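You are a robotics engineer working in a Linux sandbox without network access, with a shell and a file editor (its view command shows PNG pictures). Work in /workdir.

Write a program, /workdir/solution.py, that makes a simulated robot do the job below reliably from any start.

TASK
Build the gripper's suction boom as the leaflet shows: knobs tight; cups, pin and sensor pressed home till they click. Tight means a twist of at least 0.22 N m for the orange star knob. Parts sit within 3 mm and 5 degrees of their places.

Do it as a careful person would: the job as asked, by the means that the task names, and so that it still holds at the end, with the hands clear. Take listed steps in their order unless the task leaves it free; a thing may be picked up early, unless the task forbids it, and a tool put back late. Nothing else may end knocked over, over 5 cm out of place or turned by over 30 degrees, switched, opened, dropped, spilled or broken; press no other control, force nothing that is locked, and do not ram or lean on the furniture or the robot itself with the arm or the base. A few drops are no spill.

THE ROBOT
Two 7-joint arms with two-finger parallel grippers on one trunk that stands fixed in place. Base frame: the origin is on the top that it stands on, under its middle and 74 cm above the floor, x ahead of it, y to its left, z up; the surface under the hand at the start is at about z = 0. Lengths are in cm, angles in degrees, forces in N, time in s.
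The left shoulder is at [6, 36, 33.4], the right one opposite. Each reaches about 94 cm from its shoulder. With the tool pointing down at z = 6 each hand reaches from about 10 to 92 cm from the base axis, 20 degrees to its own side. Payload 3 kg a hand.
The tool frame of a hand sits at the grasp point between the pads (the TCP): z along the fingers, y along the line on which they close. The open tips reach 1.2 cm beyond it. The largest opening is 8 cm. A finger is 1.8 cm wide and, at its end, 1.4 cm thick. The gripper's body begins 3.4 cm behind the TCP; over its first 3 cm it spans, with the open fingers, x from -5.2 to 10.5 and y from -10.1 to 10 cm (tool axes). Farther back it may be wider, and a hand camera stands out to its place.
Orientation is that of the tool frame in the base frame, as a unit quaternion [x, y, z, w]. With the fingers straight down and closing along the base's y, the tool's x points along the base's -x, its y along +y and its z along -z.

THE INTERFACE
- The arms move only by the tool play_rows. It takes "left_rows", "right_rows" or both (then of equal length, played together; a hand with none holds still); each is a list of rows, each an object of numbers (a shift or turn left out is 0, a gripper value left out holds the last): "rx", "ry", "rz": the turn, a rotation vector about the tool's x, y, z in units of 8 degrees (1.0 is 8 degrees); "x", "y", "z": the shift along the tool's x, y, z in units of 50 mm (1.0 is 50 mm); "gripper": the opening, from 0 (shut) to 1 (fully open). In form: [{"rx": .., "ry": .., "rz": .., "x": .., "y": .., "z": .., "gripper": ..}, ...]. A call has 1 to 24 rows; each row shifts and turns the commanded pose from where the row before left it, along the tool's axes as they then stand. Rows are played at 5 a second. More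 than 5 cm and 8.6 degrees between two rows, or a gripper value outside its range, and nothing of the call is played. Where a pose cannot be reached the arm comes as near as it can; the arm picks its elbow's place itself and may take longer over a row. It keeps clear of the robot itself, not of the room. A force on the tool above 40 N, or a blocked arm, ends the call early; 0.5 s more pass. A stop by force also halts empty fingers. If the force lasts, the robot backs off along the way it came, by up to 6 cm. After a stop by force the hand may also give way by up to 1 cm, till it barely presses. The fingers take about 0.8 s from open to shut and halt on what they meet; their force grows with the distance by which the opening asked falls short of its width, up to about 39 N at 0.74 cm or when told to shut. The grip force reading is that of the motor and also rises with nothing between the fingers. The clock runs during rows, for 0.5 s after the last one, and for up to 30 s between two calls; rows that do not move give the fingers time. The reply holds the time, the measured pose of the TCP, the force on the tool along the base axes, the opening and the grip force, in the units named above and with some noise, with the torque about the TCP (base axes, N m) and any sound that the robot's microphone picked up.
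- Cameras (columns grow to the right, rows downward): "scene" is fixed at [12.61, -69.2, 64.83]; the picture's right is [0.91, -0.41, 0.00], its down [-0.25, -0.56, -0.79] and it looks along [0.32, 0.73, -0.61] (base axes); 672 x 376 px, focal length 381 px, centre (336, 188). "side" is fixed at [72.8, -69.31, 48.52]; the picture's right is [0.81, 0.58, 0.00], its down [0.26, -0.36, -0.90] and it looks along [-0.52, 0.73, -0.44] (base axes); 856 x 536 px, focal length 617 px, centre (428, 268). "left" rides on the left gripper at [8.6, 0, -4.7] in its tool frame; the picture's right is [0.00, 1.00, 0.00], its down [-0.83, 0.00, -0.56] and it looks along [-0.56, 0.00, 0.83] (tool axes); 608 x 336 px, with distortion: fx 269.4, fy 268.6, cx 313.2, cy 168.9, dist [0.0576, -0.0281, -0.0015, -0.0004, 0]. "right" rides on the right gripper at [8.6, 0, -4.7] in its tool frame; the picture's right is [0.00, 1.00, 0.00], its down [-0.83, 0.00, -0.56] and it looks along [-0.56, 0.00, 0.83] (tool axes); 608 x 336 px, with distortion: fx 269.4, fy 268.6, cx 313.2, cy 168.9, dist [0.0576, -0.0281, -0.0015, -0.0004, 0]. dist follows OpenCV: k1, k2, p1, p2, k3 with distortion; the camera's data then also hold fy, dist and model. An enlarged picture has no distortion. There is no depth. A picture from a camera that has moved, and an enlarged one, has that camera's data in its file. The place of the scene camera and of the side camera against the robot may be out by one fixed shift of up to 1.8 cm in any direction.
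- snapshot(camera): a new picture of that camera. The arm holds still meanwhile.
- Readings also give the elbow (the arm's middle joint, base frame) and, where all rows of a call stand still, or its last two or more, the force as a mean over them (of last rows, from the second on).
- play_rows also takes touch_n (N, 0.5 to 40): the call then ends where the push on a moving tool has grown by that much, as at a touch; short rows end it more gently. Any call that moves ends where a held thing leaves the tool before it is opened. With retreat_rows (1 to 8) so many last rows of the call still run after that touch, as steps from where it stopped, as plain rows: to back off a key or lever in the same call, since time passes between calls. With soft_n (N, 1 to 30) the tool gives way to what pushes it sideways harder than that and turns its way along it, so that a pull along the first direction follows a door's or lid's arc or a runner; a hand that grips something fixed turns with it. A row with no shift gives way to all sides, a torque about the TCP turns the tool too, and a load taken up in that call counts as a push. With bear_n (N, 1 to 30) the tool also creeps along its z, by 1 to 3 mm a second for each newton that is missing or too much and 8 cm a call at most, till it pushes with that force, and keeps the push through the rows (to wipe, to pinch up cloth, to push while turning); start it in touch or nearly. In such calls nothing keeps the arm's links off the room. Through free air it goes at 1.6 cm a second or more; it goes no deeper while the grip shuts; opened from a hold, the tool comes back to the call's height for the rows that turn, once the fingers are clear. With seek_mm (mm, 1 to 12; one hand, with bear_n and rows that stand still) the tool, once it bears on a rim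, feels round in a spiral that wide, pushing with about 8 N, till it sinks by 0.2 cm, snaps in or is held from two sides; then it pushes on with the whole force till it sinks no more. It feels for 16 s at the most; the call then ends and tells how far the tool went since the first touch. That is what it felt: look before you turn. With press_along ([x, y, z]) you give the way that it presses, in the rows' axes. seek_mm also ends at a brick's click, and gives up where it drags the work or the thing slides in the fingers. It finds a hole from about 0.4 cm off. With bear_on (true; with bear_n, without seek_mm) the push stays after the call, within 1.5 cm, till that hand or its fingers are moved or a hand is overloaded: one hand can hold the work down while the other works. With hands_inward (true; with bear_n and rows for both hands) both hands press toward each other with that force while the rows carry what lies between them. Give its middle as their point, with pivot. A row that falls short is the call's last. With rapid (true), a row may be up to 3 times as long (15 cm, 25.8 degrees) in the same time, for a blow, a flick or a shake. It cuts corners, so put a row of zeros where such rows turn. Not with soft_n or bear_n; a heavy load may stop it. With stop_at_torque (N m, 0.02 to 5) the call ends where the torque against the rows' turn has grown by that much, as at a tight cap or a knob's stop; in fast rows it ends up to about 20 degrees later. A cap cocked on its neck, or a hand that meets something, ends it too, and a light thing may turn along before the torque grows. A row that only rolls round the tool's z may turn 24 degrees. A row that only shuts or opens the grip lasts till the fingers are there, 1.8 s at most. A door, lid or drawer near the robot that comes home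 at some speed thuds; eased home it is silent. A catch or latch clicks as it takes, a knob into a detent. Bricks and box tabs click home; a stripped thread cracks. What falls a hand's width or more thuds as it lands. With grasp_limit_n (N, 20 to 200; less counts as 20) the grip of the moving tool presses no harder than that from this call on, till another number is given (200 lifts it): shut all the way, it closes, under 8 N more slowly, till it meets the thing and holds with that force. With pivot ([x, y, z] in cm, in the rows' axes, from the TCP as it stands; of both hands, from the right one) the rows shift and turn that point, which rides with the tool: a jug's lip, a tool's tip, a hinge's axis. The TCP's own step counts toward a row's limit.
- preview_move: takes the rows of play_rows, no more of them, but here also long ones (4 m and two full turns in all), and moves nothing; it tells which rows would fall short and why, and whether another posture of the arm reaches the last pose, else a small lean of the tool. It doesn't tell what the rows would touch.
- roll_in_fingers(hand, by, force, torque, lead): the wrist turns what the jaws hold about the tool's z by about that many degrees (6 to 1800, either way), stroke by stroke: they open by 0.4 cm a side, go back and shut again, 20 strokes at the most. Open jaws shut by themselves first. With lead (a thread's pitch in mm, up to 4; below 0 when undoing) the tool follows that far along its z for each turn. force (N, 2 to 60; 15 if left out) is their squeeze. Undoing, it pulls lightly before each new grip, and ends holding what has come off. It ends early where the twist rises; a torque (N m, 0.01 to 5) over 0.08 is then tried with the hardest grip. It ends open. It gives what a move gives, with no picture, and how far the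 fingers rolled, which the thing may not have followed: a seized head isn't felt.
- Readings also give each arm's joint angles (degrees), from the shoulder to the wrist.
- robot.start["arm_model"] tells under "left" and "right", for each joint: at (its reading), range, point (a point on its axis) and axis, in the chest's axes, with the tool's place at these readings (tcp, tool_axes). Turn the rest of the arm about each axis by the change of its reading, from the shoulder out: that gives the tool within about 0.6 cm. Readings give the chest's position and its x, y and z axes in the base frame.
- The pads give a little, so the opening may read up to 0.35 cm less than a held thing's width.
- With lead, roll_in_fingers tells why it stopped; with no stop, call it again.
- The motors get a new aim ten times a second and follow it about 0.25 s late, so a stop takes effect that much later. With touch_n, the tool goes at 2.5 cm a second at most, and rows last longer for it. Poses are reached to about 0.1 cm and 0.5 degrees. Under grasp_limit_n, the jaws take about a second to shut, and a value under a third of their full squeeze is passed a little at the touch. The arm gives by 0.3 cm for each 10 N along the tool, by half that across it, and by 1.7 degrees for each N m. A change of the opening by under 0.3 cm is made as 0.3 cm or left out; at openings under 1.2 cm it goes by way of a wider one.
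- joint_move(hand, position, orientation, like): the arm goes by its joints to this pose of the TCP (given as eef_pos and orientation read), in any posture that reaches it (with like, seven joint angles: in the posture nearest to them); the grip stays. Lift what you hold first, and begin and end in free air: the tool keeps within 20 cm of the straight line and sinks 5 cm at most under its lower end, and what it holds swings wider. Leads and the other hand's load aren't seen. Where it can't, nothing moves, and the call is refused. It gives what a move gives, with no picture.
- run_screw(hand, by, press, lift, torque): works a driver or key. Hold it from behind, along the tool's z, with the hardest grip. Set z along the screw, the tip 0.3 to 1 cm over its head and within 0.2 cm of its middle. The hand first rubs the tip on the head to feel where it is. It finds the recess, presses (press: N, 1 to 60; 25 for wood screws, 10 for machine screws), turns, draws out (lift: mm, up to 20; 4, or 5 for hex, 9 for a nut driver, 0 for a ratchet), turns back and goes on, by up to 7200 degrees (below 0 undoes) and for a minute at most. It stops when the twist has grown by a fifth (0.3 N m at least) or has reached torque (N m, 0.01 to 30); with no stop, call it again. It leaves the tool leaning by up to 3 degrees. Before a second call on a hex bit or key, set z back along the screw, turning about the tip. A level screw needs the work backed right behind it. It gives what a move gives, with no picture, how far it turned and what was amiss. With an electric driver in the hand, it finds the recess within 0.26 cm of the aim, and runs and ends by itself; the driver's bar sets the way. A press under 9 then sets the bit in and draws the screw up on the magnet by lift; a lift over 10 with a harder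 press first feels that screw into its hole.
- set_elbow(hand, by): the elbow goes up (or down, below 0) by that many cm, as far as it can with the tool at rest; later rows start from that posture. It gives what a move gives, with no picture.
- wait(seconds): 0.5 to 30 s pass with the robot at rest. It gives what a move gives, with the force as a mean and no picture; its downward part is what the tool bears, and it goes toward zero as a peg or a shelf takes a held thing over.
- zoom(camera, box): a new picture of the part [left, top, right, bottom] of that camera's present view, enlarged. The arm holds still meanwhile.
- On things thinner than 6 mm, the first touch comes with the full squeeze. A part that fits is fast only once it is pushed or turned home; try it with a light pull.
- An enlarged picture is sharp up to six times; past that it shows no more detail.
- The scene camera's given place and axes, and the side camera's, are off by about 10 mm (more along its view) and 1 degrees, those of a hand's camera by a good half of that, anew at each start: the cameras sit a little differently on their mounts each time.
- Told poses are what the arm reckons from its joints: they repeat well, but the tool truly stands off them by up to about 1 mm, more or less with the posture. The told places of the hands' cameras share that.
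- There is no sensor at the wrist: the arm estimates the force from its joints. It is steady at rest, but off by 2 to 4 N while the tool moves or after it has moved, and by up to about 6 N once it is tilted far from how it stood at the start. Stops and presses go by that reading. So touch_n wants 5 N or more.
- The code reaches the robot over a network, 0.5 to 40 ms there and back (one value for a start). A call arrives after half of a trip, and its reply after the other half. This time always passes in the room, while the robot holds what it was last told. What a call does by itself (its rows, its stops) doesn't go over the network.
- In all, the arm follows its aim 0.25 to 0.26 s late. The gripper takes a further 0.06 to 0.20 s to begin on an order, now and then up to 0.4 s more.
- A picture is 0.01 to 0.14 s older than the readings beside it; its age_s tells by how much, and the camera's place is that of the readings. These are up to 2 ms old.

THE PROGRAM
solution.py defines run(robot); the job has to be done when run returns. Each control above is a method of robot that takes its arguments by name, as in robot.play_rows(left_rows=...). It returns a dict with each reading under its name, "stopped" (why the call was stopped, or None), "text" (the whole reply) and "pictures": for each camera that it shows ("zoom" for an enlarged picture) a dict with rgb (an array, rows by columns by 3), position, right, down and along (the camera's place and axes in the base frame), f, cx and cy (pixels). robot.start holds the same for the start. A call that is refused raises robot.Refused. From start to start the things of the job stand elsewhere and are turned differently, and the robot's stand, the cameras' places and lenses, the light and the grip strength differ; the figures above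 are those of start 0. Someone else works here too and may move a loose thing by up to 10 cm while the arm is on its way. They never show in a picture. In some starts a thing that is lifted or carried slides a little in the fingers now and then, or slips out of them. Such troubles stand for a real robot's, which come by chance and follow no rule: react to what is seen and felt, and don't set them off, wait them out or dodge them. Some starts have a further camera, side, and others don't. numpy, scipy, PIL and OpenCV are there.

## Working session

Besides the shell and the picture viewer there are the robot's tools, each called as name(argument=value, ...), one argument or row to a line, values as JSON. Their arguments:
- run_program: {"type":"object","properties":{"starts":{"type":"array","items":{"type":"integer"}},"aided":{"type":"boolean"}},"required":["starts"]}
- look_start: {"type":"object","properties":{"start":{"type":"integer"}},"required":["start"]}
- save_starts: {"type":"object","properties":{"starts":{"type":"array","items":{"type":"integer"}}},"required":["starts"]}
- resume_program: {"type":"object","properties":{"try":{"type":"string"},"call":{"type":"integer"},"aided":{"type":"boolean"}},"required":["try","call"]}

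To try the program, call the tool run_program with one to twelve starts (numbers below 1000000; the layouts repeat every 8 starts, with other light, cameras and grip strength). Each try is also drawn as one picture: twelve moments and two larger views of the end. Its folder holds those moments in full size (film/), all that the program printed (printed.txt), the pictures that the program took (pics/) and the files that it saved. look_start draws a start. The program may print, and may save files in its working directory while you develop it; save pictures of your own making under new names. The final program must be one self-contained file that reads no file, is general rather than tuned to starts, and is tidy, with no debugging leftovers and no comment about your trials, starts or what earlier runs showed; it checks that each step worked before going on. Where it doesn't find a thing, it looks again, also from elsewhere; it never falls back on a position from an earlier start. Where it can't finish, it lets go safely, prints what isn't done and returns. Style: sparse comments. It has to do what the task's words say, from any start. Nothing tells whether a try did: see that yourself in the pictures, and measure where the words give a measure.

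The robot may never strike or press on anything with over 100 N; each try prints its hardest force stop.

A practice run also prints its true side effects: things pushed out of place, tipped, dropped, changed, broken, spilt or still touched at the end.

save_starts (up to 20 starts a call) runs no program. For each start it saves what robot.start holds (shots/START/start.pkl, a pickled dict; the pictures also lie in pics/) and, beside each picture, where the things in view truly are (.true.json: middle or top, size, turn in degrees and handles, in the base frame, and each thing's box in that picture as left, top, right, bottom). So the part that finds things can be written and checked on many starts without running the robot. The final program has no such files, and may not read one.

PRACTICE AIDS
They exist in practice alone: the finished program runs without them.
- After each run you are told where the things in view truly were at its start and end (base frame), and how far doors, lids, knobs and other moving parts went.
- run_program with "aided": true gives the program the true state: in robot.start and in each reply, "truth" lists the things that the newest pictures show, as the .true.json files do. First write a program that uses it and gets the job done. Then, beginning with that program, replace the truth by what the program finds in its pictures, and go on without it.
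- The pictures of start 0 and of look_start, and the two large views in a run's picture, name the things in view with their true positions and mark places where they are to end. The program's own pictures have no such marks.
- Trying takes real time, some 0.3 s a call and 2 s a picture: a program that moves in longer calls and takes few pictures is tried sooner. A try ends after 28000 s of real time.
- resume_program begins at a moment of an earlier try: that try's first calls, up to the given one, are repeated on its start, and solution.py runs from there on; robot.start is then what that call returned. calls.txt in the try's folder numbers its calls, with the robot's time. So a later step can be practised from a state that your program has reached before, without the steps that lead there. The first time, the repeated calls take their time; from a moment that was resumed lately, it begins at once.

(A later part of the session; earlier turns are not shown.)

```bash
cd /workdir && cat dev/p4_world.py dev/p5_plan.py
```

```text
# ---------------------------------------------------------------- what is where

COLOURS = {'block': 'red', 'cup': 'blue', 'knob': 'orange', 'spring': 'yellow', 'arm': 'black'}
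COUNTS = {'arm': 3, 'block': 1, 'knob': 4, 'spring': 3, 'cup': 3, 'sensor': 1, 'pin': 1}
SYMMETRY = {'arm': 360, 'block': 360, 'knob': 60}
NEAREST_FENCE, FENCE_FROM_BOOM = 55, 64


def on_table(shift, turn):
    return shift, shift, 0, 0, 0, turn


def move(things, motion):
    for thing in things:
        thing.pose = motion @ thing.pose


def best_views(pictures, thing, count=3):
    """The pictures that show most of the thing, those from straight above first."""
    def worth(picture):
        eye = picture.camera[:3, 3] - thing.middle()
        return picture.shows(thing.points(2.5), []).mean() * (eye[2] / np.linalg.norm(eye)) ** 2

    return sorted(pictures, key=worth, reverse=True)[:count] if len(pictures) > count else pictures


def best_fit(guesses, pictures, others, spread, finalists=2):
    """Fits each group of things in guesses, and gives the group that matches best with its fit."""
    pictures = best_views(pictures, guesses[0][0])

    def run(groups, **effort):
        results = [(group, fit(group, pictures, others, spread, **effort)) for group in groups]
        for group, result in results:
            move(group, result.motion)
        return sorted(results, key=lambda item: -item[1].edge - 0.4 * item[1].colour)

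    if len(guesses) > finalists:
        guesses = [group for group, _ in run(guesses, rounds=5, tries=120)[:finalists]]
    return run(guesses)[0]


def both_ways(things):
    middle = frame(*things[0].middle())
    return [things, [thing.at(middle @ frame(yaw=180) @ inverse(middle) @ thing.pose) for thing in things]]


def variants(thing):
    """The thing, and the turns of it that look much the same."""
    symmetry = SYMMETRY.get(thing.kind)
    if symmetry == 360:
        return both_ways([thing.at(thing.pose)])
    return [[thing.at(thing.pose @ frame(yaw=yaw))] for yaw in ((0, symmetry / 2) if symmetry else (0,))]


def calibrate(hand, pictures, boom):
    """Finds how the hand's camera truly sits, and the boom's pose, from the holes in the boom's top; tells how many fit."""
    holes = np.array([(0, v, 7.0) for v in HOLES])
    spots = [dark_spots(p, 0.7 * p.f / (p.camera[2, 3] - 7) * abs(p.camera[2, 2])) for p in pictures]
    start, mount = boom.pose, hand.told_mount
    slack = np.array([1, 1, 1.5, 1, 1, 1, 5, 5, 5])

    def place(x):
        hand.mount, boom.pose = mount @ twist(x[:6]), start @ frame(x[6], x[7], 0, x[8])

    def misses(x, pairs):
        place(x)
        errors = [(p.project(carried(boom.pose, holes[k])) - at).ravel() * (p.camera[2, 3] - 7) / p.f
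                  for p, (k, at) in zip(pictures, pairs)]
        return np.concatenate([*errors, 0.05 * x / slack])

    def settle(x):
        for tolerance in (1.2, 0.6, 0.25):
            place(x)
            pairs = []
            for picture, found in zip(pictures, spots):
                apart = np.linalg.norm(picture.on_level(found, 7)[:, None] - carried(boom.pose, holes), axis=2)
                near = apart.min(1) < tolerance
                pairs.append((apart.argmin(1)[near], found[near]))
            x = least_squares(misses, x, args=(pairs,), loss='soft_l1', f_scale=0.04).x
        matched = (np.hypot(*misses(x, pairs)[:-9].reshape(-1, 2).T) < 0.08).sum()
        return matched - ((x / slack) ** 2).sum(), x

    matched, x = max((settle(np.r_[shift, np.zeros(7)]) for shift in product((0, -1.1, 1.1), repeat=2)), key=lambda r: r[0])
    place(x)
    return matched


class World:
    def __init__(self, hands):
        self.fixed = [Thing('base', frame(*hand.shoulder[:2])) for hand in hands] + [Thing('pole', frame())]
        self.fence = Thing('fence', frame(30, NEAREST_FENCE))
        self.loose, self.fitted = [], []
        self.boom = self.leaflet = self.rack = None

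    def things(self, *left_out):
        return [thing for thing in self.fixed + self.fitted + self.loose if thing not in left_out]

    def around(self, *left_out):
        return Obstacles([*self.things(*left_out), self.fence])

    def find_boom(self, pictures):
        for _, pose in sightings(Thing('boom', frame()), 'grey', pictures, self.fixed, range(-90, 90, 2), 0.35)[:3]:
            (boom,), result = best_fit(both_ways([Thing('boom', pose)]), pictures, self.fixed, on_table(1.2, 1.5))
            log('boom', xyy(boom.pose), result[1:])
            if result.edge > 0.12 and result.colour > 0.55:
                self.boom = boom
                self.fixed.append(boom)
                self.fence.pose = frame(30, boom.pose[1, 3] + FENCE_FROM_BOOM)
                return

    def find_leaflet(self, pictures):
        sill = Thing('leaflet', frame(), (box(0, 5, -21, 21, 0, 4, 'grey'),))
        guesses = [[Thing('leaflet', shifted(pose, z=0.3) @ frame(pitch=30))]
                   for _, pose in sightings(sill, 'grey', pictures, self.fixed, range(-40, 41, 4), 0.15)[:6]]
        if guesses:
            (leaflet,), result = best_fit(guesses, pictures, self.fixed, on_table(2.5, 5))
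            log('leaflet', xyy(leaflet.pose), result[1:])
            if result.edge > 0.12 and result.colour > 0.55:
                self.leaflet = leaflet
                self.fixed.append(leaflet)

    def find_rack(self, pictures):
        for _, pose in sightings(Thing('sensor', frame(z=0.5)), 'orange', pictures, self.things(), [0], 0.1)[:3]:
            guesses = []
            for yaw in range(0, 360, 45):
                rack = shifted(pose, z=-0.5) @ frame(yaw=yaw) @ frame(-3)
                guesses.append([Thing('sensor', pose), Thing('pin', rack @ frame(-3, 0, 0.5)), Thing('rack', rack)])
            (sensor, pin, rack), result = best_fit(guesses, pictures, self.things(), on_table(0.8, 15))
            log('rack', xyy(rack.pose), result[1:])
            if result.edge > 0.12 and result.colour > 0.55:
                self.rack = rack
                self.fixed.append(rack)
                self.loose += [sensor, pin]
                return

    def in_bounds(self, thing):
        u, v, _ = carried(inverse(self.boom.pose), thing.middle())
        return abs(u) < 36 and abs(v) < 60

    def count(self, kind):
        return sum(thing.kind == kind for thing in self.loose + self.fitted)

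    def forget_gone(self, picture):
        """Drops the loose things that are not where the picture should show them."""
        for thing in list(self.loose):
            if thing.kind in COLOURS:
                template = Template(picture, [thing], self.things(thing))
                whole = len(paint(thing.pieces, template.grain)[COLOURS[thing.kind]])
                if template.count > 0.5 * whole and template.match(np.eye(4)[None], 1)[1][0] < 0.4:
                    log('GONE', thing.kind, xyy(thing.pose))
                    self.loose.remove(thing)

    def find_loose(self, pictures, kinds=COLOURS):
        for kind in kinds:
            symmetry = SYMMETRY.get(kind, 0)
            rest = Thing(kind, frame(z=0.8 * (kind == 'cup')))
            yaws = range(0, 360, 10) if symmetry == 360 else [0]
            for score, pose in sightings(rest, COLOURS[kind], pictures, self.things(), yaws, 0.25)[:10]:
                guess = Thing(kind, pose)
                if distance(self.things(), guess.middle()) < 0.3 or not self.in_bounds(guess):
                    continue
                guesses = variants(guess)
                (thing,), result = best_fit(guesses, pictures, self.things(), on_table(0.9, 12 * bool(symmetry)))
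                sound = distance(self.things(), thing.points()).min() > -0.7
                log(kind, xyy(thing.pose), round(score, 2), np.round(result[1:], 2), sound)
                if result.edge > 0.25 and result.colour > 0.45 and sound:
                    self.loose.append(thing)


# ---------------------------------------------------------------- planning

# A part is gripped at (u, 0, z) of its frame, where it has that width, with the hand turned by spin and tilted about
# the closing line. A skew lets the closing jaws swing the part round; stroke is the turn of one grip on a knob.
Grasp = namedtuple('Grasp', 'u z width spin tilt skew stroke cost use roll', defaults=(0,))
Plan = namedtuple('Plan', 'cost hand part grasp way seat')
NO_PLAN = Plan(math.inf, *[None] * 5)
ROUND = {'spring': (2.4, 1.95), 'cup': (2.5, 4.1), 'sensor': (5.9, 1.8), 'pin': (7.2, 1.4)}
HOVER = {'arm': 5.0, 'block': 5.0, 'knob': 3.0, 'spring': 5.8, 'cup': 2.6, 'sensor': 3.0, 'pin': 3.0}
APPROACH = 6.0
DETOUR = 1.0


@lru_cache(None)
def grasps(kind):
    """The grips on a part: those fit to mount it, those that only carry it, and fingertips that drag it."""
    result, spins = [], range(0, 360, 15)
    for tilt in (0, -12, 12, -24, 24, -35, 35, -45):
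        if kind == 'block':
            result += [Grasp(u, 3.2 if abs(u) < 3 else 2.9, 3.6, spin, tilt, skew, 0, abs(u) / 8 + abs(skew) / 20, 'mount')
                       for u in np.linspace(-5.2, 5.2, 13).round(1) for spin in (0, 180) for skew in range(-48, 49, 8)
                       if abs(u) + abs(skew) / 19 < 5.3]
            result += [Grasp(u, 3.0, 0, spin, tilt, 0, 0, 3 + abs(u) / 4, 'drag', roll)
                       for u in (0, -1.9, 1.9) for spin in spins for roll in (0, -14, 14) if -30 < tilt <= 0]
        elif kind == 'knob':
            ways = [(2.8, 0, 0.5, 'carry'), (2.3, 0, 0, 'carry')]
            ways += [(2.3, stroke, cost + abs(tilt) / 10, 'mount') for stroke, cost in ((180, 0), (120, 0.4), (60, 1.4))
                     if abs(tilt) < 30]
            result += [Grasp(0, z, {0: 2.97, 10: 3.18, 20: 3.32}[abs(off)], spin + off, tilt, 0, stroke, cost + abs(off) / 15, use)
                       for spin in spins[::4] for off in (0, -10, 10, -20, 20) for z, stroke, cost, use in ways]
        elif kind == 'arm':
            result += [Grasp(5, 5.0, 1.2, spin, tilt, 0, 0, 0, 'carry' if spin else 'mount') for spin in spins]
        else:
            result += [Grasp(0, *ROUND[kind], spin, tilt, 0, 0, 0, 'mount') for spin in spins]
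    return result


@lru_cache(None)
def held_at(grasp):
    pose = frame(grasp.u, 0, grasp.z, grasp.spin, -grasp.tilt) @ twist([0, 0, 0, grasp.roll, 0, 0]) @ DOWN
    low_x, low_y = np.sign(pose[2, :2].round(3))
    return pose @ frame(0.9 * low_x, 1.4 * low_y, -1.2) if grasp.use == 'drag' else pose


def swung(pose, grasp, share=1.0):
    """The part's pose once the jaws have swung it by that share of the skew."""
    return pose @ frame(grasp.u, yaw=share * grasp.skew) @ frame(-grasp.u) if grasp.skew else pose


def pick_pose(pose, grasp):
    return swung(pose, grasp) @ held_at(grasp)


def wide(kind, grasp, picking=False):
    """The opening with which the fingers go round the part."""
    skew = math.radians(abs(grasp.skew)) * picking
    width = (grasp.width + 2 * math.sin(skew)) / math.cos(skew)
    return width if grasp.use == 'drag' else min(FULL_OPENING, width + {'cup': 2.2, 'knob': 1.2}.get(kind, 1.4))


def crowding(spare):
    return math.inf if spare < 0 else 2.5 * max(0.0, 0.8 - spare) + 15 * max(0.0, 0.2 - spare)


@lru_cache(None)
def alone(kind):
    return Obstacles([Thing(kind, frame(z=50))])


@lru_cache(None)
def slips_on(kind, grasp, way):
    """Whether the open hand, coming from that direction in the part's frame, keeps clear of the part itself."""
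    poses = [shifted(pick_pose(frame(z=50), grasp), *np.multiply(way, d)) for d in (0, 1, 2, 4, 6)]
    return alone(kind).room(poses, wide(kind, grasp, True)) > -0.15


def pick_cost(hand, part, grasp, around):
    """The cost of taking the part with this grasp, and the direction in which the hand comes and goes."""
    pose, opening = pick_pose(part.pose, grasp), wide(part.kind, grasp, True)
    cost = crowding(around.room([pose], opening))
    if cost == math.inf:
        return cost, None
    seated = part.points()[:, 2].min() > 0.3
    least = min(0.3, around.spare(part.pieces, [part.pose], False)) - 0.1
    if grasp.skew and around.spare(part.pieces, [swung(part.pose, grasp, k / 4) for k in range(1, 5)], False) < least:
        return math.inf, None
    for extra, way in enumerate([np.array([0, 0, 1.0])] + [-pose[:3, 2]] * (lean(pose) > 5 and not seated)):
        motions = [frame(*way * d) for d in (0.7, 1.5, 2.5, 4, APPROACH)]
        motions = np.array(motions + [shifted(motions[-1], z=z) for z in (3, 6)])
        total = max(cost, crowding(around.room(motions @ pose, opening)))
        if total < math.inf and (seated or around.spare(part.pieces, motions @ swung(part.pose, grasp), False) >= least):
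            if grasp.use == 'drag' or slips_on(part.kind, grasp, tuple(np.round(way @ part.pose[:3, :3], 1))):
                return total + 0.3 * extra + hand.strain(motions[4] @ pose) / 2, way
    return math.inf, None


def place_poses(kind, grasp, seat, mounting):
    pose = seat @ held_at(grasp)
    poses = [shifted(pose, z=z) for z in (HOVER[kind] if mounting else 3.0, 1.5, 0)]
    return poses + [seat @ frame(yaw=-yaw) @ held_at(grasp) for yaw in range(15, grasp.stroke * mounting + 1, 15)]


def place_cost(hand, kind, grasp, seat, around):
    """The cost of mounting a part on the seat with this grasp, and the seat turned as suits the hand best."""
    options = []
    for turn in (0,) if SYMMETRY.get(kind) == 360 else range(0, 360, 15):
        turned = seat @ frame(yaw=turn)
        poses = place_poses(kind, grasp, turned, True)
        options.append((max(hand.strain(pose) for pose in poses), turned, poses))
    best = (math.inf, seat)
    for strain, turned, poses in sorted(options, key=lambda option: option[0]):
        if strain >= best[0]:
            break
        cost = strain + 0.4 * crowding(around.room(poses, wide(kind, grasp)) + 0.1)
        if cost < best[0]:
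            best = (cost, turned)
    return best


def plans(hands, part, around, placing, choice):
    """Ways to take the part and set it down, the cheapest first; placing(hand, grasp) rates the latter."""
    options = []
    for grasp in choice:
        pose = pick_pose(part.pose, grasp)
        if pose[2, 2] < -0.6:
            options += [(hand.strain(pose) + lean(pose) / 30 + grasp.cost, hand, grasp, None) for hand in hands]
    queue = [(option[0], k, *option[1:]) for k, option in enumerate(options)]
    heapq.heapify(queue)
    while queue and queue[0][0] < math.inf:
        cost, k, hand, grasp, plan = heapq.heappop(queue)
        if plan:
            yield plan
            continue
        extra, way = pick_cost(hand, part, grasp, around)
        if extra < math.inf:
            alike = grasp._replace(skew=0, cost=0, spin=grasp.spin * (SYMMETRY.get(part.kind) == 360))
            more, seat = placing(hand, alike)
            if more < math.inf:
                plan = Plan(cost + extra + more, hand, part, grasp, way, seat @ frame(yaw=alike.spin - grasp.spin))
                heapq.heappush(queue, (plan.cost, k, hand, grasp, plan))


class Planner:
    """Plans how a part gets onto a seat: at once, or by way of a better spot on the table."""

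    def __init__(self, hands, world, part, seat, later=None):
        self.hands, self.boom, self.part = hands, world.boom, part
        self.around = world.around(part)
        self.later = later or self.around
        self.final = [grasp for grasp in grasps(part.kind) if grasp.use == 'mount']
        self.mounting = lru_cache(None)(lambda hand, grasp: place_cost(hand, part.kind, grasp, seat, self.later))

    def direct(self, hands):
        return plans(hands, self.part, self.later, self.mounting, self.final)

    def onward(self, pose, detour=math.inf):
        """The cost of getting the part from the pose to the seat, with a further detour at that cost if need be."""
        def placing(hand, grasp):
            cost, seat = self.mounting(hand, grasp)
            return min(cost, detour), seat

        square = [grasp for grasp in self.final if not grasp.skew]
        return DETOUR + next(plans(self.hands, self.part.at(pose), self.later, placing, square), NO_PLAN).cost

    @cached_property
    def spots(self):
        """Free places on the table, and the cost of getting there and on to the seat."""
        part = self.part
        grid = carried(self.boom.pose, np.mgrid[-18:21:2, -34:41:2, 0:1].reshape(3, -1).T)
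        things = list({*self.around.things, *self.later.things})
        free = distance(things, grid[:, None] + np.outer((1, 4, 7, 10), (0, 0, 1)), 14.0).min(1)
        free -= 1 + np.abs(part.at(frame()).points()[:, :2]).max()
        away = np.linalg.norm(grid - part.pose[:3, 3], axis=1)
        costs = np.where((free > 1.5) & (away > 2), away / 20 + 0.4 * np.maximum(0, 5 - free), math.inf)
        chosen, result = [], []
        for k in np.argsort(costs):
            if costs[k] < math.inf and len(chosen) < 8 and all(math.dist(grid[k], spot) > 6 for spot in chosen):
                chosen.append(grid[k])
                for turn in range(0, 360, 30):
                    if turn == 0 or SYMMETRY.get(part.kind) == 360:
                        onward = self.onward(frame(*grid[k], turn))
                    result.append((costs[k] + onward, frame(*grid[k], turn)))
        return sorted(result, key=lambda spot: spot[0])

    @cached_property
    def slides(self):
        """Poses to which the part can be dragged, and the cost of getting there and on to the seat."""
        part, result = self.part, []
        least = min(0.4, self.around.spare(part.pieces, [part.pose], False)) - 0.1
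        for length, heading in product((1.5, 3, 4.5, 6, 8), range(0, 360, 20)):
            goal = part.pose @ frame(*carried(frame(yaw=heading), (length, 0, 0)))
            if self.around.spare(part.pieces, between(part.pose, goal, 0.7), False) >= least:
                result.append((length / 8 + self.onward(goal, 5.0), goal))
        return sorted(result, key=lambda spot: spot[0])

    def placing(self, hand, grasp):
        best = (math.inf, None)
        for cost, goal in self.slides if grasp.use == 'drag' else self.spots:
            if cost >= best[0]:
                break
            if grasp.use == 'drag':
                poses = [pose @ held_at(grasp) for pose in (*between(self.part.pose, goal, 1.5), shifted(goal, z=3))]
            else:
                poses = place_poses(self.part.kind, grasp, goal, False)
            cost += max(map(hand.strain, poses))
            if cost < best[0]:
                cost += crowding(self.around.room(poses, wide(self.part.kind, grasp)))
            if cost < best[0]:
                best = (cost, goal)
        return best

    def indirect(self, hands):
        return plans(hands, self.part, self.around, lru_cache(None)(self.placing), grasps(self.part.kind))


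def route(hand, goal, around, opening):
    """Poses by which the hand and its load get to the goal clear of the things, low down if that can be; or None."""
    start, load = hand.aim, hand.load
    rng = np.random.default_rng(0)

    def spare(poses):
        least = around.room(poses, opening)
        return min(least, around.spare(load.pieces, np.array(poses) @ inverse(start) @ load.pose)) if load else least

    floors = [(end, min(spare([end]), 0.3) - 0.1) for end in (start, goal)]

    def margin(pose):
        return min(1.2, *(floor + 0.25 * max(math.dist(pose[:2, 3], end[:2, 3]), np.linalg.norm(turn_between(pose, end)) / 8)
                          for end, floor in floors))

    def clear(a, b):
        poses = through([a, *hand.arc(a, b)], 1.5)
        chunks = [poses[first:first + 2] for first in range(0, len(poses), 2)]
        return (max(map(hand.strain, poses[:-1]), default=0) < math.inf
                and all(spare(some) >= min(map(margin, some)) for some in chunks[::2] + chunks[1::2]))

    def stations(end, scatter):
        """Poses near one end through which the way may lead, with their costs."""
        for lift in (0, 3, 6, 10, 15, 22):
            for _ in range(8 if scatter else 1):
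                change = scatter * rng.normal(size=6) * rng.integers(2, size=6)
                place = hand.polar(end) + change * (4, 7, 0, 25, 10, 10)
                place[2] = max(start[2, 3], goal[2, 3]) + lift
                while place[0] < 40 and hand.strain(hand.from_polar(*place)) > 2 and (scatter or lift):
                    place[0] += 2
                station = hand.from_polar(*place)
                if hand.strain(station) < math.inf and clear(*((end, station) if end is start else (station, end))):
                    if not scatter or end is goal or hand.reaches(hand.arc(start, station)):
                        yield lift + np.abs(change).sum() + hand.strain(station), station

    def ways():
        yield [start, goal]
        for scatter in (0, 1, 2):
            pairs = product(list(stations(start, scatter)), list(stations(goal, scatter)))
            for (_, a), (_, b) in sorted(pairs, key=lambda pair: pair[0][0] + pair[1][0])[:150]:
                yield [start, a, b, goal]

    previews = 0
    for way in ways():
        if clear(*way[len(way) // 2 - 1:][:2]):
            poses = [pose for a, b in zip(way, way[1:]) if not np.allclose(a, b, atol=0.01) for pose in hand.arc(a, b)] or [goal]
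            if hand.reaches(poses):
                return poses
            previews += 1
            if previews > 25:
                break
    log('NO ROUTE', previews, dump((hand.side, start, goal, load, around.things, opening)))
    return None
```

```bash
cd /workdir && cat dev/p6_job.py
```

```text
# ---------------------------------------------------------------- the job

# Height above its seat at which a part is clear of what takes it, and at which it is due to stop.
ENTRY = {'arm': (2.0, 0.0), 'block': (2.0, 0.0), 'knob': (0.8, 0.65), 'spring': (4.3, 0.0), 'cup': (0.9, 0.1),
         'sensor': (1.1, 0.1), 'pin': (1.1, 0.1)}
# A knob goes down by FEED for each degree, and has about THREAD degrees to go.
FEED, THREAD = 0.125 / 360, 1900
SURVEY = ((28, 42, -34), (42, 42, -25), (44, 8, -20), (28, 8, -34))
# Views of the boom for the calibration: distance, turn of the hand against its heading, and its tilt.
SIGHTS = ((30, 0, -34), (18, 0, -34), (22, 0, -5), (20, -60, -20), (26, -110, -34), (18, -150, -15), (20, 70, -25))
# The leaflet's steps: a part, its stud counted from the orange end, and its place on the boom or on that stud's saddle.
Step = namedtuple('Step', 'kind stud place')
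STEPS = [*(Step('arm', n, (0, STUDS[n - 1], 5.2, 180 * (n == 3))) for n in (1, 3, 4)), Step('block', 2, (0, STUDS[1], 5.2)),
         *(Step('knob', n, (0, 0, 3)) for n in (1, 2, 3, 4)), *(Step('spring', n, (5, 0, 3)) for n in (1, 3, 4)),
         *(Step('cup', n, (5, 0, 6.4)) for n in (1, 3, 4)), Step('sensor', 2, (5, 0, 1.9)), Step('pin', 2, (-5, 0, 1.9))]
SADDLES = {step.stud: step for step in STEPS[:4]}


class Job:
    def __init__(self, robot):
        self.hands = [Hand(robot, 'left'), Hand(robot, 'right')]
        self.world = World(self.hands)
        self.busy = list(self.hands)
        self.mounted, self.measured, self.failed = {}, None, []

    # moving about

    def travel(self, hand, goal, opening=None):
        self.clear_for(hand)
        self.move(hand, goal, opening)

    def move(self, hand, goal, opening=None):
        hand.raise_elbow()
        poses = route(hand, goal, self.world.around(), max(opening or 0, hand.opening))
        if poses is None:
            raise Trouble(f'no free way for the {hand.side} hand')
        self.drive(hand, poses, step=3.0 if hand.load else 4.0, opening=opening, rest=2)

    def drive(self, hand, poses, **options):
        start = hand.aim
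        try:
            hand.go(poses, **options)
        finally:
            if hand.load:
                hand.load.pose = hand.aim @ inverse(start) @ hand.load.pose

    def clear_for(self, hand):
        for other in self.busy:
            if other is not hand:
                self.park(other)
        self.busy = [hand]

    def park(self, hand):
        self.move(hand, hand.from_polar(30, 0, 62))

    def look_down(self, hand, point, near=None):
        """Brings the camera over the point."""
        self.clear_for(hand)
        near = hand.aim if near is None else near
        options = []
        for span in (21, 27, 34):
            for tilt in (-48, -34, -20, -5, 10):
                for yaw in range(0, 360, 15):
                    pose = hand.viewing(point, span, yaw, tilt)
                    turn = abs(hand.polar(pose)[3] - hand.polar(near)[3])
                    options.append((hand.strain(pose) + (span - 21) / 6 + abs(tilt + 34) / 10 + turn / 100, pose))
        tries, around = 0, self.world.around()
        for cost, pose in sorted(options, key=lambda option: option[0]):
            if cost < math.inf and tries < 8 and around.room([pose], hand.opening) > 1.2:
                tries += 1
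                try:
                    return self.travel(hand, pose)
                except Trouble:
                    continue
        raise Trouble(f'the {hand.side} hand finds no place to look from')

    # finding things

    def overview(self, shift=0.0):
        pictures = []
        for hand in self.hands:
            for x, y, tilt in SURVEY:
                self.travel(hand, hand.viewing((x + shift, (y + 2 * shift) * hand.outward, 0), 44, 5 * shift, tilt), FULL_OPENING)
                pictures.append(hand.picture())
        return pictures

    def calibrate(self, hand, pictures):
        boom = self.world.boom
        pictures = [picture for picture in pictures if picture.hand is hand]
        calibrate(hand, pictures, boom)
        middle = carried(boom.pose, (0, 0, 7))
        heading = hand.polar(frame(*middle) @ DOWN)[1]
        for span, turn, tilt in SIGHTS:
            try:
                self.travel(hand, hand.viewing(middle, span, heading + turn * hand.outward, tilt))
            except Trouble:
                continue
            pictures.append(hand.picture([Thing('boom', boom.pose, (box(-2, 2, -9, 9, 7, 7),))]))
        count, error = calibrate(hand, pictures, boom)
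        log('CAL', hand.side, count, error, (inverse(hand.told_mount) @ hand.mount)[:3, 3], turn_between(hand.told_mount, hand.mount), xyy(boom.pose))
        if count < 25 or error > 0.08:
            raise Trouble(f'the {hand.side} camera could not be calibrated')

    def survey(self):
        world, pictures = self.world, []
        for shift in (0, -4, 4):
            pictures += self.overview(shift)
            if not world.boom:
                world.find_boom(pictures)
            if world.boom and not world.leaflet:
                world.find_leaflet(pictures)
            if world.leaflet:
                break
        else:
            raise Trouble('the boom or the leaflet was not found')
        for hand in reversed(self.hands):
            self.calibrate(hand, pictures)
        world.find_rack(pictures)
        world.find_loose(pictures)
        world.fixed += [Thing('strip', shifted(cup.pose, z=-0.8)) for cup in world.loose if cup.kind == 'cup']
        self.search()

    def missing(self):
        return [kind for kind, count in COUNTS.items() if self.world.count(kind) < count]

    def search(self):
        """Looks over the table until every part is accounted for."""
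        for shift in (0, -4, 4):
            if not self.missing():
                return
            pictures = self.overview(shift)
            if not self.world.rack:
                self.world.find_rack(pictures)
            for picture in pictures:
                self.world.forget_gone(picture)
            self.world.find_loose(pictures)

    def examine(self, hand, thing, near=None):
        """Measures the thing's pose from above."""
        world = self.world
        self.look_down(hand, carried(thing.pose, (thing.pieces[0].u, 0, thing.pieces[0].z1)), near)
        if thing in world.loose:
            known = len(world.loose)
            picture = hand.picture()
            world.forget_gone(picture)
            if len(world.loose) < known:
                world.find_loose([picture], [kind for kind in self.missing() if kind in COLOURS])
                if thing not in world.loose or self.missing():
                    raise Trouble('something has been moved')
        picture = hand.picture([thing])
        guesses = variants(thing) if thing in world.loose else [[thing.at(thing.pose)]]
        (found,), result = best_fit(guesses, [picture], world.things(thing), on_table(0.4, 6 * (thing.kind in SYMMETRY)))
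        log('EXAMINE', thing.kind, xyy(thing.pose), '->', xyy(found.pose), np.round(result[1:], 2))
        check_truth(found, picture)
        if result.edge < 0.15 or result.colour < 0.45:
            (world.loose if thing in world.loose else world.fitted).remove(thing)
            raise Trouble(f'the {thing.kind} is not where it was')
        thing.pose = found.pose
        return picture

    def host(self, step):
        return self.world.boom if step in SADDLES.values() else self.mounted[SADDLES[step.stud]]

    def seat(self, step):
        return self.host(step).pose @ frame(*step.place)

    def measure(self, hand, step):
        """Measures the step's seat with the hand that is to work there."""
        host = self.host(step)
        if self.measured == (hand, step):
            return
        if host is self.world.boom:
            self.look_down(hand, carried(self.seat(step), (0, 0, 1.8)))
            v = step.place[1]
            picture = hand.picture([Thing('boom', host.pose, (box(-2, 2, v - 6, v + 6, 7, 7),))])
            result = fit([host], [picture], self.world.things(host), on_table(0.1, 0))
            log('BOOM', xyy(host.pose), result.motion[:3, 3], np.round(result[1:], 2))
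            if result.edge > 0.2:
                move([host], result.motion)
        else:
            self.examine(hand, host)
        self.measured = (hand, step)

    # choosing what to do

    def first_reachable(self, offers):
        """The first of the plans that the arm can follow and that is unlike those that failed."""
        def fresh(plan):
            pose = pick_pose(plan.part.pose, plan.grasp)
            return not any(hand is plan.hand and gap(pose, other) < 1 and np.linalg.norm(turn_between(pose, other)) < 20
                           for hand, other in self.failed)

        for plan in islice(filter(fresh, offers), 60):
            hand, grasp = plan.hand, plan.grasp
            self.clear_for(hand)
            pose = pick_pose(plan.part.pose, grasp)
            above = shifted(pose, *plan.way * APPROACH)
            if grasp.use == 'drag':
                rest = [pose @ held_at(grasp) for pose in (*between(plan.part.pose, plan.seat, 3), shifted(plan.seat, z=APPROACH))]
            else:
                down = place_poses(plan.part.kind, grasp, plan.seat, plan.seat[2, 3] > 1)
                rest = [above, *hand.arc(above, down[0])[::-2][::-1], *down[2:]]
            if hand.reaches([*hand.arc(hand.aim, above)[::-2][::-1], pose, *rest]):
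                return plan
        self.failed.clear()
        raise Trouble('no hand can get at the part')

    def offers(self, parts, seat, detours):
        """Plans for any of the parts, the cheapest first; each detour that was made makes another one dearer."""
        planners = [Planner(self.hands, self.world, part, seat) for part in parts]

        def merged(method):
            return heapq.merge(*(islice(method(planner, self.hands), 40) for planner in planners), key=lambda plan: plan.cost)

        direct = list(merged(Planner.direct))
        easy = [plan for plan in direct if plan.cost < 4.5 + 2 * detours][:20]
        yield from easy
        yield from heapq.merge(direct[len(easy):], merged(Planner.indirect),
                               key=lambda plan: plan.cost + 3 * detours * (plan.grasp.use == 'drag'))

    # handling parts

    def approach(self, plan, replan):
        """Measures the part, plans anew, and brings the open hand close to it."""
        hand, part, world = plan.hand, plan.part, self.world
        above = self.examine(hand, part, pick_pose(part.pose, plan.grasp))
        plan = self.first_reachable(replan())
        log('PLAN', part.kind, hand.side, 'mount' if plan.seat[2, 3] > 1 else 'stage', round(plan.cost, 2), plan.grasp, plan.way, xyy(plan.seat))
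        self.failed.append((hand, pick_pose(part.pose, plan.grasp)))
        self.travel(hand, shifted(pick_pose(part.pose, plan.grasp), *plan.way * APPROACH), wide(part.kind, plan.grasp, True))
        close = hand.picture([part])
        last = fit([part], [close], world.things(part), on_table(0.15, 2 * (part.kind in SYMMETRY)))
        log('LAST', last.motion[:2, 3] + (last.motion[:2, :2] - np.eye(2)) @ part.pose[:2, 3], np.round(last[1:], 2))
        check_truth(part.at(last.motion @ part.pose), close)
        if last.length > 3 and (last.edge < 0.13 or last.colour < 0.45):
            raise Trouble(f'the {part.kind} has been moved')
        move([part], fit([part], [above, close], world.things(part), on_table(0.1, 1 * (part.kind in SYMMETRY))).motion)
        hand.go([shifted(pick_pose(part.pose, plan.grasp), *plan.way * APPROACH)], rest=0)
        return plan

    def drag(self, plan):
        hand, part, tips = plan.hand, plan.part, held_at(plan.grasp)
        if not hand.feel(shifted(part.pose @ tips, z=0.25), 0.4, 8):
            hand.play([hand.aim] * 10, rest=0, bear_n=9, bear_on=True)
            hand.aim = part.pose @ tips
            hand.play(between(hand.aim, plan.seat @ tips, 0.15), bear_n=9, bear_on=True)
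            hand.aim = hand.pose
            part.pose = pose_of(np.r_[(hand.aim @ inverse(tips))[:2, 3], 0], part.pose[:3, :3])
        hand.go([shifted(hand.aim, z=APPROACH)], step=1.0)
        self.examine(hand, part)

    def take(self, plan):
        hand, part = plan.hand, plan.part
        start = hand.aim
        blocked = hand.feel(pick_pose(part.pose, plan.grasp), 0.5, 8)
        if not blocked:
            hand.play([hand.aim], rest=1)
            hand.grip(0, grasp_limit_n=200)
        if blocked or abs(hand.opening - plan.grasp.width) > 0.4:
            hand.grip(wide(part.kind, plan.grasp, True))
            hand.go([start], step=1.0)
            raise Trouble(f'the {part.kind} was not gripped')
        self.world.loose.remove(part)
        hand.load, hand.origin = part, plan._replace(seat=swung(part.pose, plan.grasp))
        part.pose = hand.aim @ inverse(hand.pose) @ hand.origin.seat
        self.drive(hand, [shifted(hand.aim, *plan.way * 1.5)], step=0.3, rest=0)
        self.drive(hand, [shifted(hand.aim, *plan.way * (APPROACH - 1.5))], step=1.5)

    def check_hold(self, plan, least=0.3):
        """Measures how the part sits in the fingers now; a seeming slide below least is put down to noise."""
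        hand, part, grasp = plan.hand, plan.part, plan.grasp
        if hand.opening < grasp.width - 0.5:
            raise Trouble(f'the {part.kind} has slipped out of the fingers')
        seen = part.at(hand.pose @ inverse(hand.aim) @ part.pose)
        picture = hand.picture([seen], 1.5)
        seen = part.at(picture.tool @ inverse(hand.aim) @ part.pose)
        pivot = picture.tool @ DOWN @ frame(pitch=grasp.tilt)
        spin = 2 if part.kind == 'arm' else 0.3 * (part.kind in SYMMETRY)
        result, *slides = (fit([seen], [picture], self.world.things(), (0.2 * k, 0.04, 0.25 * k, 0.3 * k, 3 * k, spin), pivot, 14, 300)
                           for k in (0, 1, 2, 4))
        slid = max(slides, key=lambda slide: slide.edge + 0.3 * slide.colour)
        moved = np.linalg.norm(carried(slid.motion, seen.points()) - carried(result.motion, seen.points()), axis=1).max()
        check_truth(seen, picture)
        for r in (result, slid):
            change = inverse(pivot) @ r.motion @ pivot
            log('HOLD', part.kind, change[:3, 3], turn_between(np.eye(4), change), np.round(r[1:], 2), round(moved, 2))
            check_truth(seen.at(r.motion @ seen.pose), picture)
        if moved > least and slid.edge > 1.2 * result.edge:
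            log('SLID')
            result = slid
        if result.edge > 0.15:
            part.pose = hand.aim @ inverse(picture.tool) @ result.motion @ seen.pose

    def tool_for(self, hand, seat, height):
        """The tool pose that puts the load that high over the seat."""
        return shifted(seat, z=height) @ inverse(hand.load.pose) @ hand.aim

    def lower(self, hand, seat, height, step):
        """Lowers the load until it meets something, and gives its height over the seat."""
        hold = inverse(hand.aim) @ hand.load.pose
        hand.feel(self.tool_for(hand, seat, height), step)
        hand.load.pose = hand.aim @ hold
        return (hand.pose @ hold)[2, 3] - seat[2, 3]

    def let_go(self, plan, way=(0, 0, 1)):
        hand, part = plan.hand, plan.part
        hand.grip(wide(part.kind, plan.grasp))
        hand.load, part.pose = None, plan.seat
        hand.go([shifted(hand.aim, *np.multiply(way, 5))], step=1.2)

    def set_down(self, plan, way=(0, 0, 1)):
        hand = plan.hand
        self.travel(hand, self.tool_for(hand, shifted(plan.seat, *np.multiply(way, 3)), 0))
        self.check_hold(plan)
        self.drive(hand, [self.tool_for(hand, shifted(plan.seat, *np.multiply(way, 0.8)), 0)], step=1.0)
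        self.lower(hand, plan.seat, 0.05, 0.06)
        self.world.loose.append(plan.part)
        self.let_go(plan, way)

    def insert(self, plan, fasten=None):
        """Brings the part down to where it stops on its seat, and where fasten(hand) then succeeds."""
        hand, kind, seat = plan.hand, plan.part.kind, plan.seat
        clear, stop = ENTRY[kind]
        self.travel(hand, self.tool_for(hand, seat, HOVER[kind]))
        for attempt in range(9):
            if attempt % 3 == 0:
                self.drive(hand, [self.tool_for(hand, seat, HOVER[kind])], step=1.0, rest=2)
                self.check_hold(plan, 0.1 if attempt else 0.3)
            angle = 2.4 * attempt
            aim = shifted(seat, *np.array([math.cos(angle), math.sin(angle)]) * 0.08 * math.sqrt(attempt))
            self.drive(hand, [self.tool_for(hand, aim, clear + 0.6)], step=0.8)
            hand.sounds.clear()
            height = self.lower(hand, aim, stop - 0.7, 0.1)
            log('HEIGHT', kind, attempt, round(height, 2))
            hold = inverse(hand.aim) @ hand.load.pose
            if height < stop + 0.4 and (not fasten or fasten(hand)):
                return
            hand.load.pose = hand.aim @ hold
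            self.drive(hand, [shifted(hand.aim, z=clear + 0.6 - height)], step=0.3, rest=0)
        raise Trouble(f'the {kind} does not go onto its seat')

    @staticmethod
    def press_home(hand):
        """Pushes harder and harder until the part clicks, and eases off."""
        start = hand.aim
        for depth in np.arange(0.3, 2.8, 0.3):
            if 'snap' in hand.sounds or not hand.play(between(hand.aim, shifted(start, z=-depth), 0.1), rest=0):
                break
        hand.play(between(hand.aim, shifted(hand.pose, z=-0.1), 0.3))
        return hand.sounds[-1:] == ['snap']

    @staticmethod
    def thread_holds(hand):
        """Tries the knob with a light pull."""
        start, height = hand.aim, hand.pose[2, 3]
        hand.play(between(start, shifted(start, z=0.33), 0.11), rest=2)
        risen = hand.pose[2, 3] - height
        log('PULL', round(risen, 2))
        hand.play([start])
        return risen < 0.1

    def screw_down(self, plan):
        """Turns the knob stroke by stroke until it twists the jaws apart."""
        hand, grasp = plan.hand, plan.grasp
        axis = frame(*hand.load.pose[:3, 3])
        hold = inverse(axis) @ hand.aim
        hand.load = None

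        def swing(start, end, depth, lead):
            yaws = np.linspace(start, end, math.ceil(abs(end - start) / 8) + 1)[1:]
            if not hand.play([axis @ frame(z=-FEED * (depth + lead * yaw), yaw=-yaw) @ hold for yaw in yaws], rest=0):
                raise Trouble('the hand was stopped at the knob')

        turned, stroke = 0, grasp.stroke - grasp.spin % 60
        while turned < THREAD + 800:
            if turned:
                hand.grip(wide('knob', grasp))
                swing(stroke, 0, turned, 0)
                stroke = grasp.stroke
            hand.grip(0, grasp_limit_n=24)
            snug = hand.opening
            if snug < 2.6:
                raise Trouble('the knob has come off its stud')
            late = turned + stroke > THREAD - 400
            marks = np.linspace(0, stroke, math.ceil(stroke / 30) + 1 if late else 2)
            for start, end in zip(marks, marks[1:]):
                swing(start, end, turned, 1)
                if late and hand.opening > snug + 0.15:
                    log('TIGHT', turned + end, hand.opening - snug)
                    return
            turned += stroke
        raise Trouble('the knob did not come tight')

    def confirm(self, plan):
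        """Looks whether the part has stayed on its seat."""
        part = plan.part
        picture = plan.hand.picture([part])
        result = fit([part], [picture], self.world.things(part), (0.15, 0.15, 0.15, 0, 0, 20 * (part.kind == 'knob')))
        log('CONFIRM', part.kind, carried(result.motion, part.middle()) - part.middle(), np.round(result[1:], 2))
        check_truth(part, picture)

    def mount(self, plan):
        kind = plan.part.kind
        self.take(plan)
        self.insert(plan, {'knob': self.thread_holds, **dict.fromkeys(('cup', 'sensor', 'pin'), self.press_home)}.get(kind))
        try:
            if kind == 'knob':
                self.screw_down(plan)
        finally:
            self.let_go(plan)
        self.world.fitted.append(plan.part)
        self.confirm(plan)

    def relocate(self, plan):
        if plan.grasp.use == 'drag':
            self.drag(plan)
        else:
            self.take(plan)
            self.set_down(plan)

    def unload(self):
        """Puts what a hand still holds back where it was taken from."""
        for hand in self.hands:
            if hand.load and hand.opening < hand.origin.grasp.width - 0.5:
                hand.load = None
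            if hand.load and hand.origin.seat[2, 3] > 0.3:
                self.insert(hand.origin)
                self.world.loose.append(hand.load)
                self.let_go(hand.origin)
            if hand.load:
                self.set_down(hand.origin, hand.origin.way)

    def make_room(self):
        """Moves those knobs and springs aside that the arms and the block would shut in."""
        world = self.world
        coming = [Thing(step.kind, self.seat(step)) for step in SADDLES.values()]
        coming += [Thing('knob', shifted(host.pose, z=3)) for host in coming]
        for part in 2 * [thing for thing in world.loose if thing.kind in ('knob', 'spring')]:
            def planner():
                later = [thing for thing in world.things(part) if thing.kind not in ('arm', 'block')] + coming
                return Planner(self.hands, world, part, shifted(coming[1].pose, z=6), Obstacles([*later, world.fence]))

            try:
                if part in world.loose and next(planner().direct(self.hands), NO_PLAN).cost > 4:
                    plan = self.first_reachable(planner().indirect(self.hands))
                    self.relocate(self.approach(plan, lambda: planner().indirect([plan.hand])))
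            except Trouble as trouble:
                log('TROUBLE', trouble)
                self.unload()

    def work_on(self, step, detours):
        """Mounts a part for the step, or else gets one into a better place; tells which it did."""
        self.search()
        parts = [thing for thing in self.world.loose if thing.kind == step.kind]
        plan = self.first_reachable(self.offers(parts, self.seat(step), detours))

        def planner():
            return Planner(self.hands, self.world, plan.part, self.seat(step))

        if plan.seat[2, 3] < 1:
            self.relocate(self.approach(plan, lambda: planner().indirect([plan.hand])))
            return False
        self.measure(plan.hand, step)
        self.mount(self.approach(plan, lambda: planner().direct([plan.hand])))
        self.mounted[step] = plan.part
        return True

    def open_steps(self):
        return [step for step in STEPS if self.mounted.get(step) not in self.world.fitted]

    def build(self):
        self.survey()
        self.make_room()
        attempts, detours = Counter(), Counter()
        while self.open_steps():
            step = self.open_steps()[0]
            attempts[step] += 1
            try:
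                detours[step] += not self.work_on(step, detours[step])
                self.failed.clear()
            except Trouble as trouble:
                log('TROUBLE', trouble)
                if attempts[step] > 9:
                    raise
                self.measured = None
                self.unload()
            if attempts[step] > 12:
                raise Trouble(f'the {step.kind} could not be brought to stud {step.stud}')

    def finish(self):
        self.unload()
        for hand in self.hands:
            self.park(hand)
```

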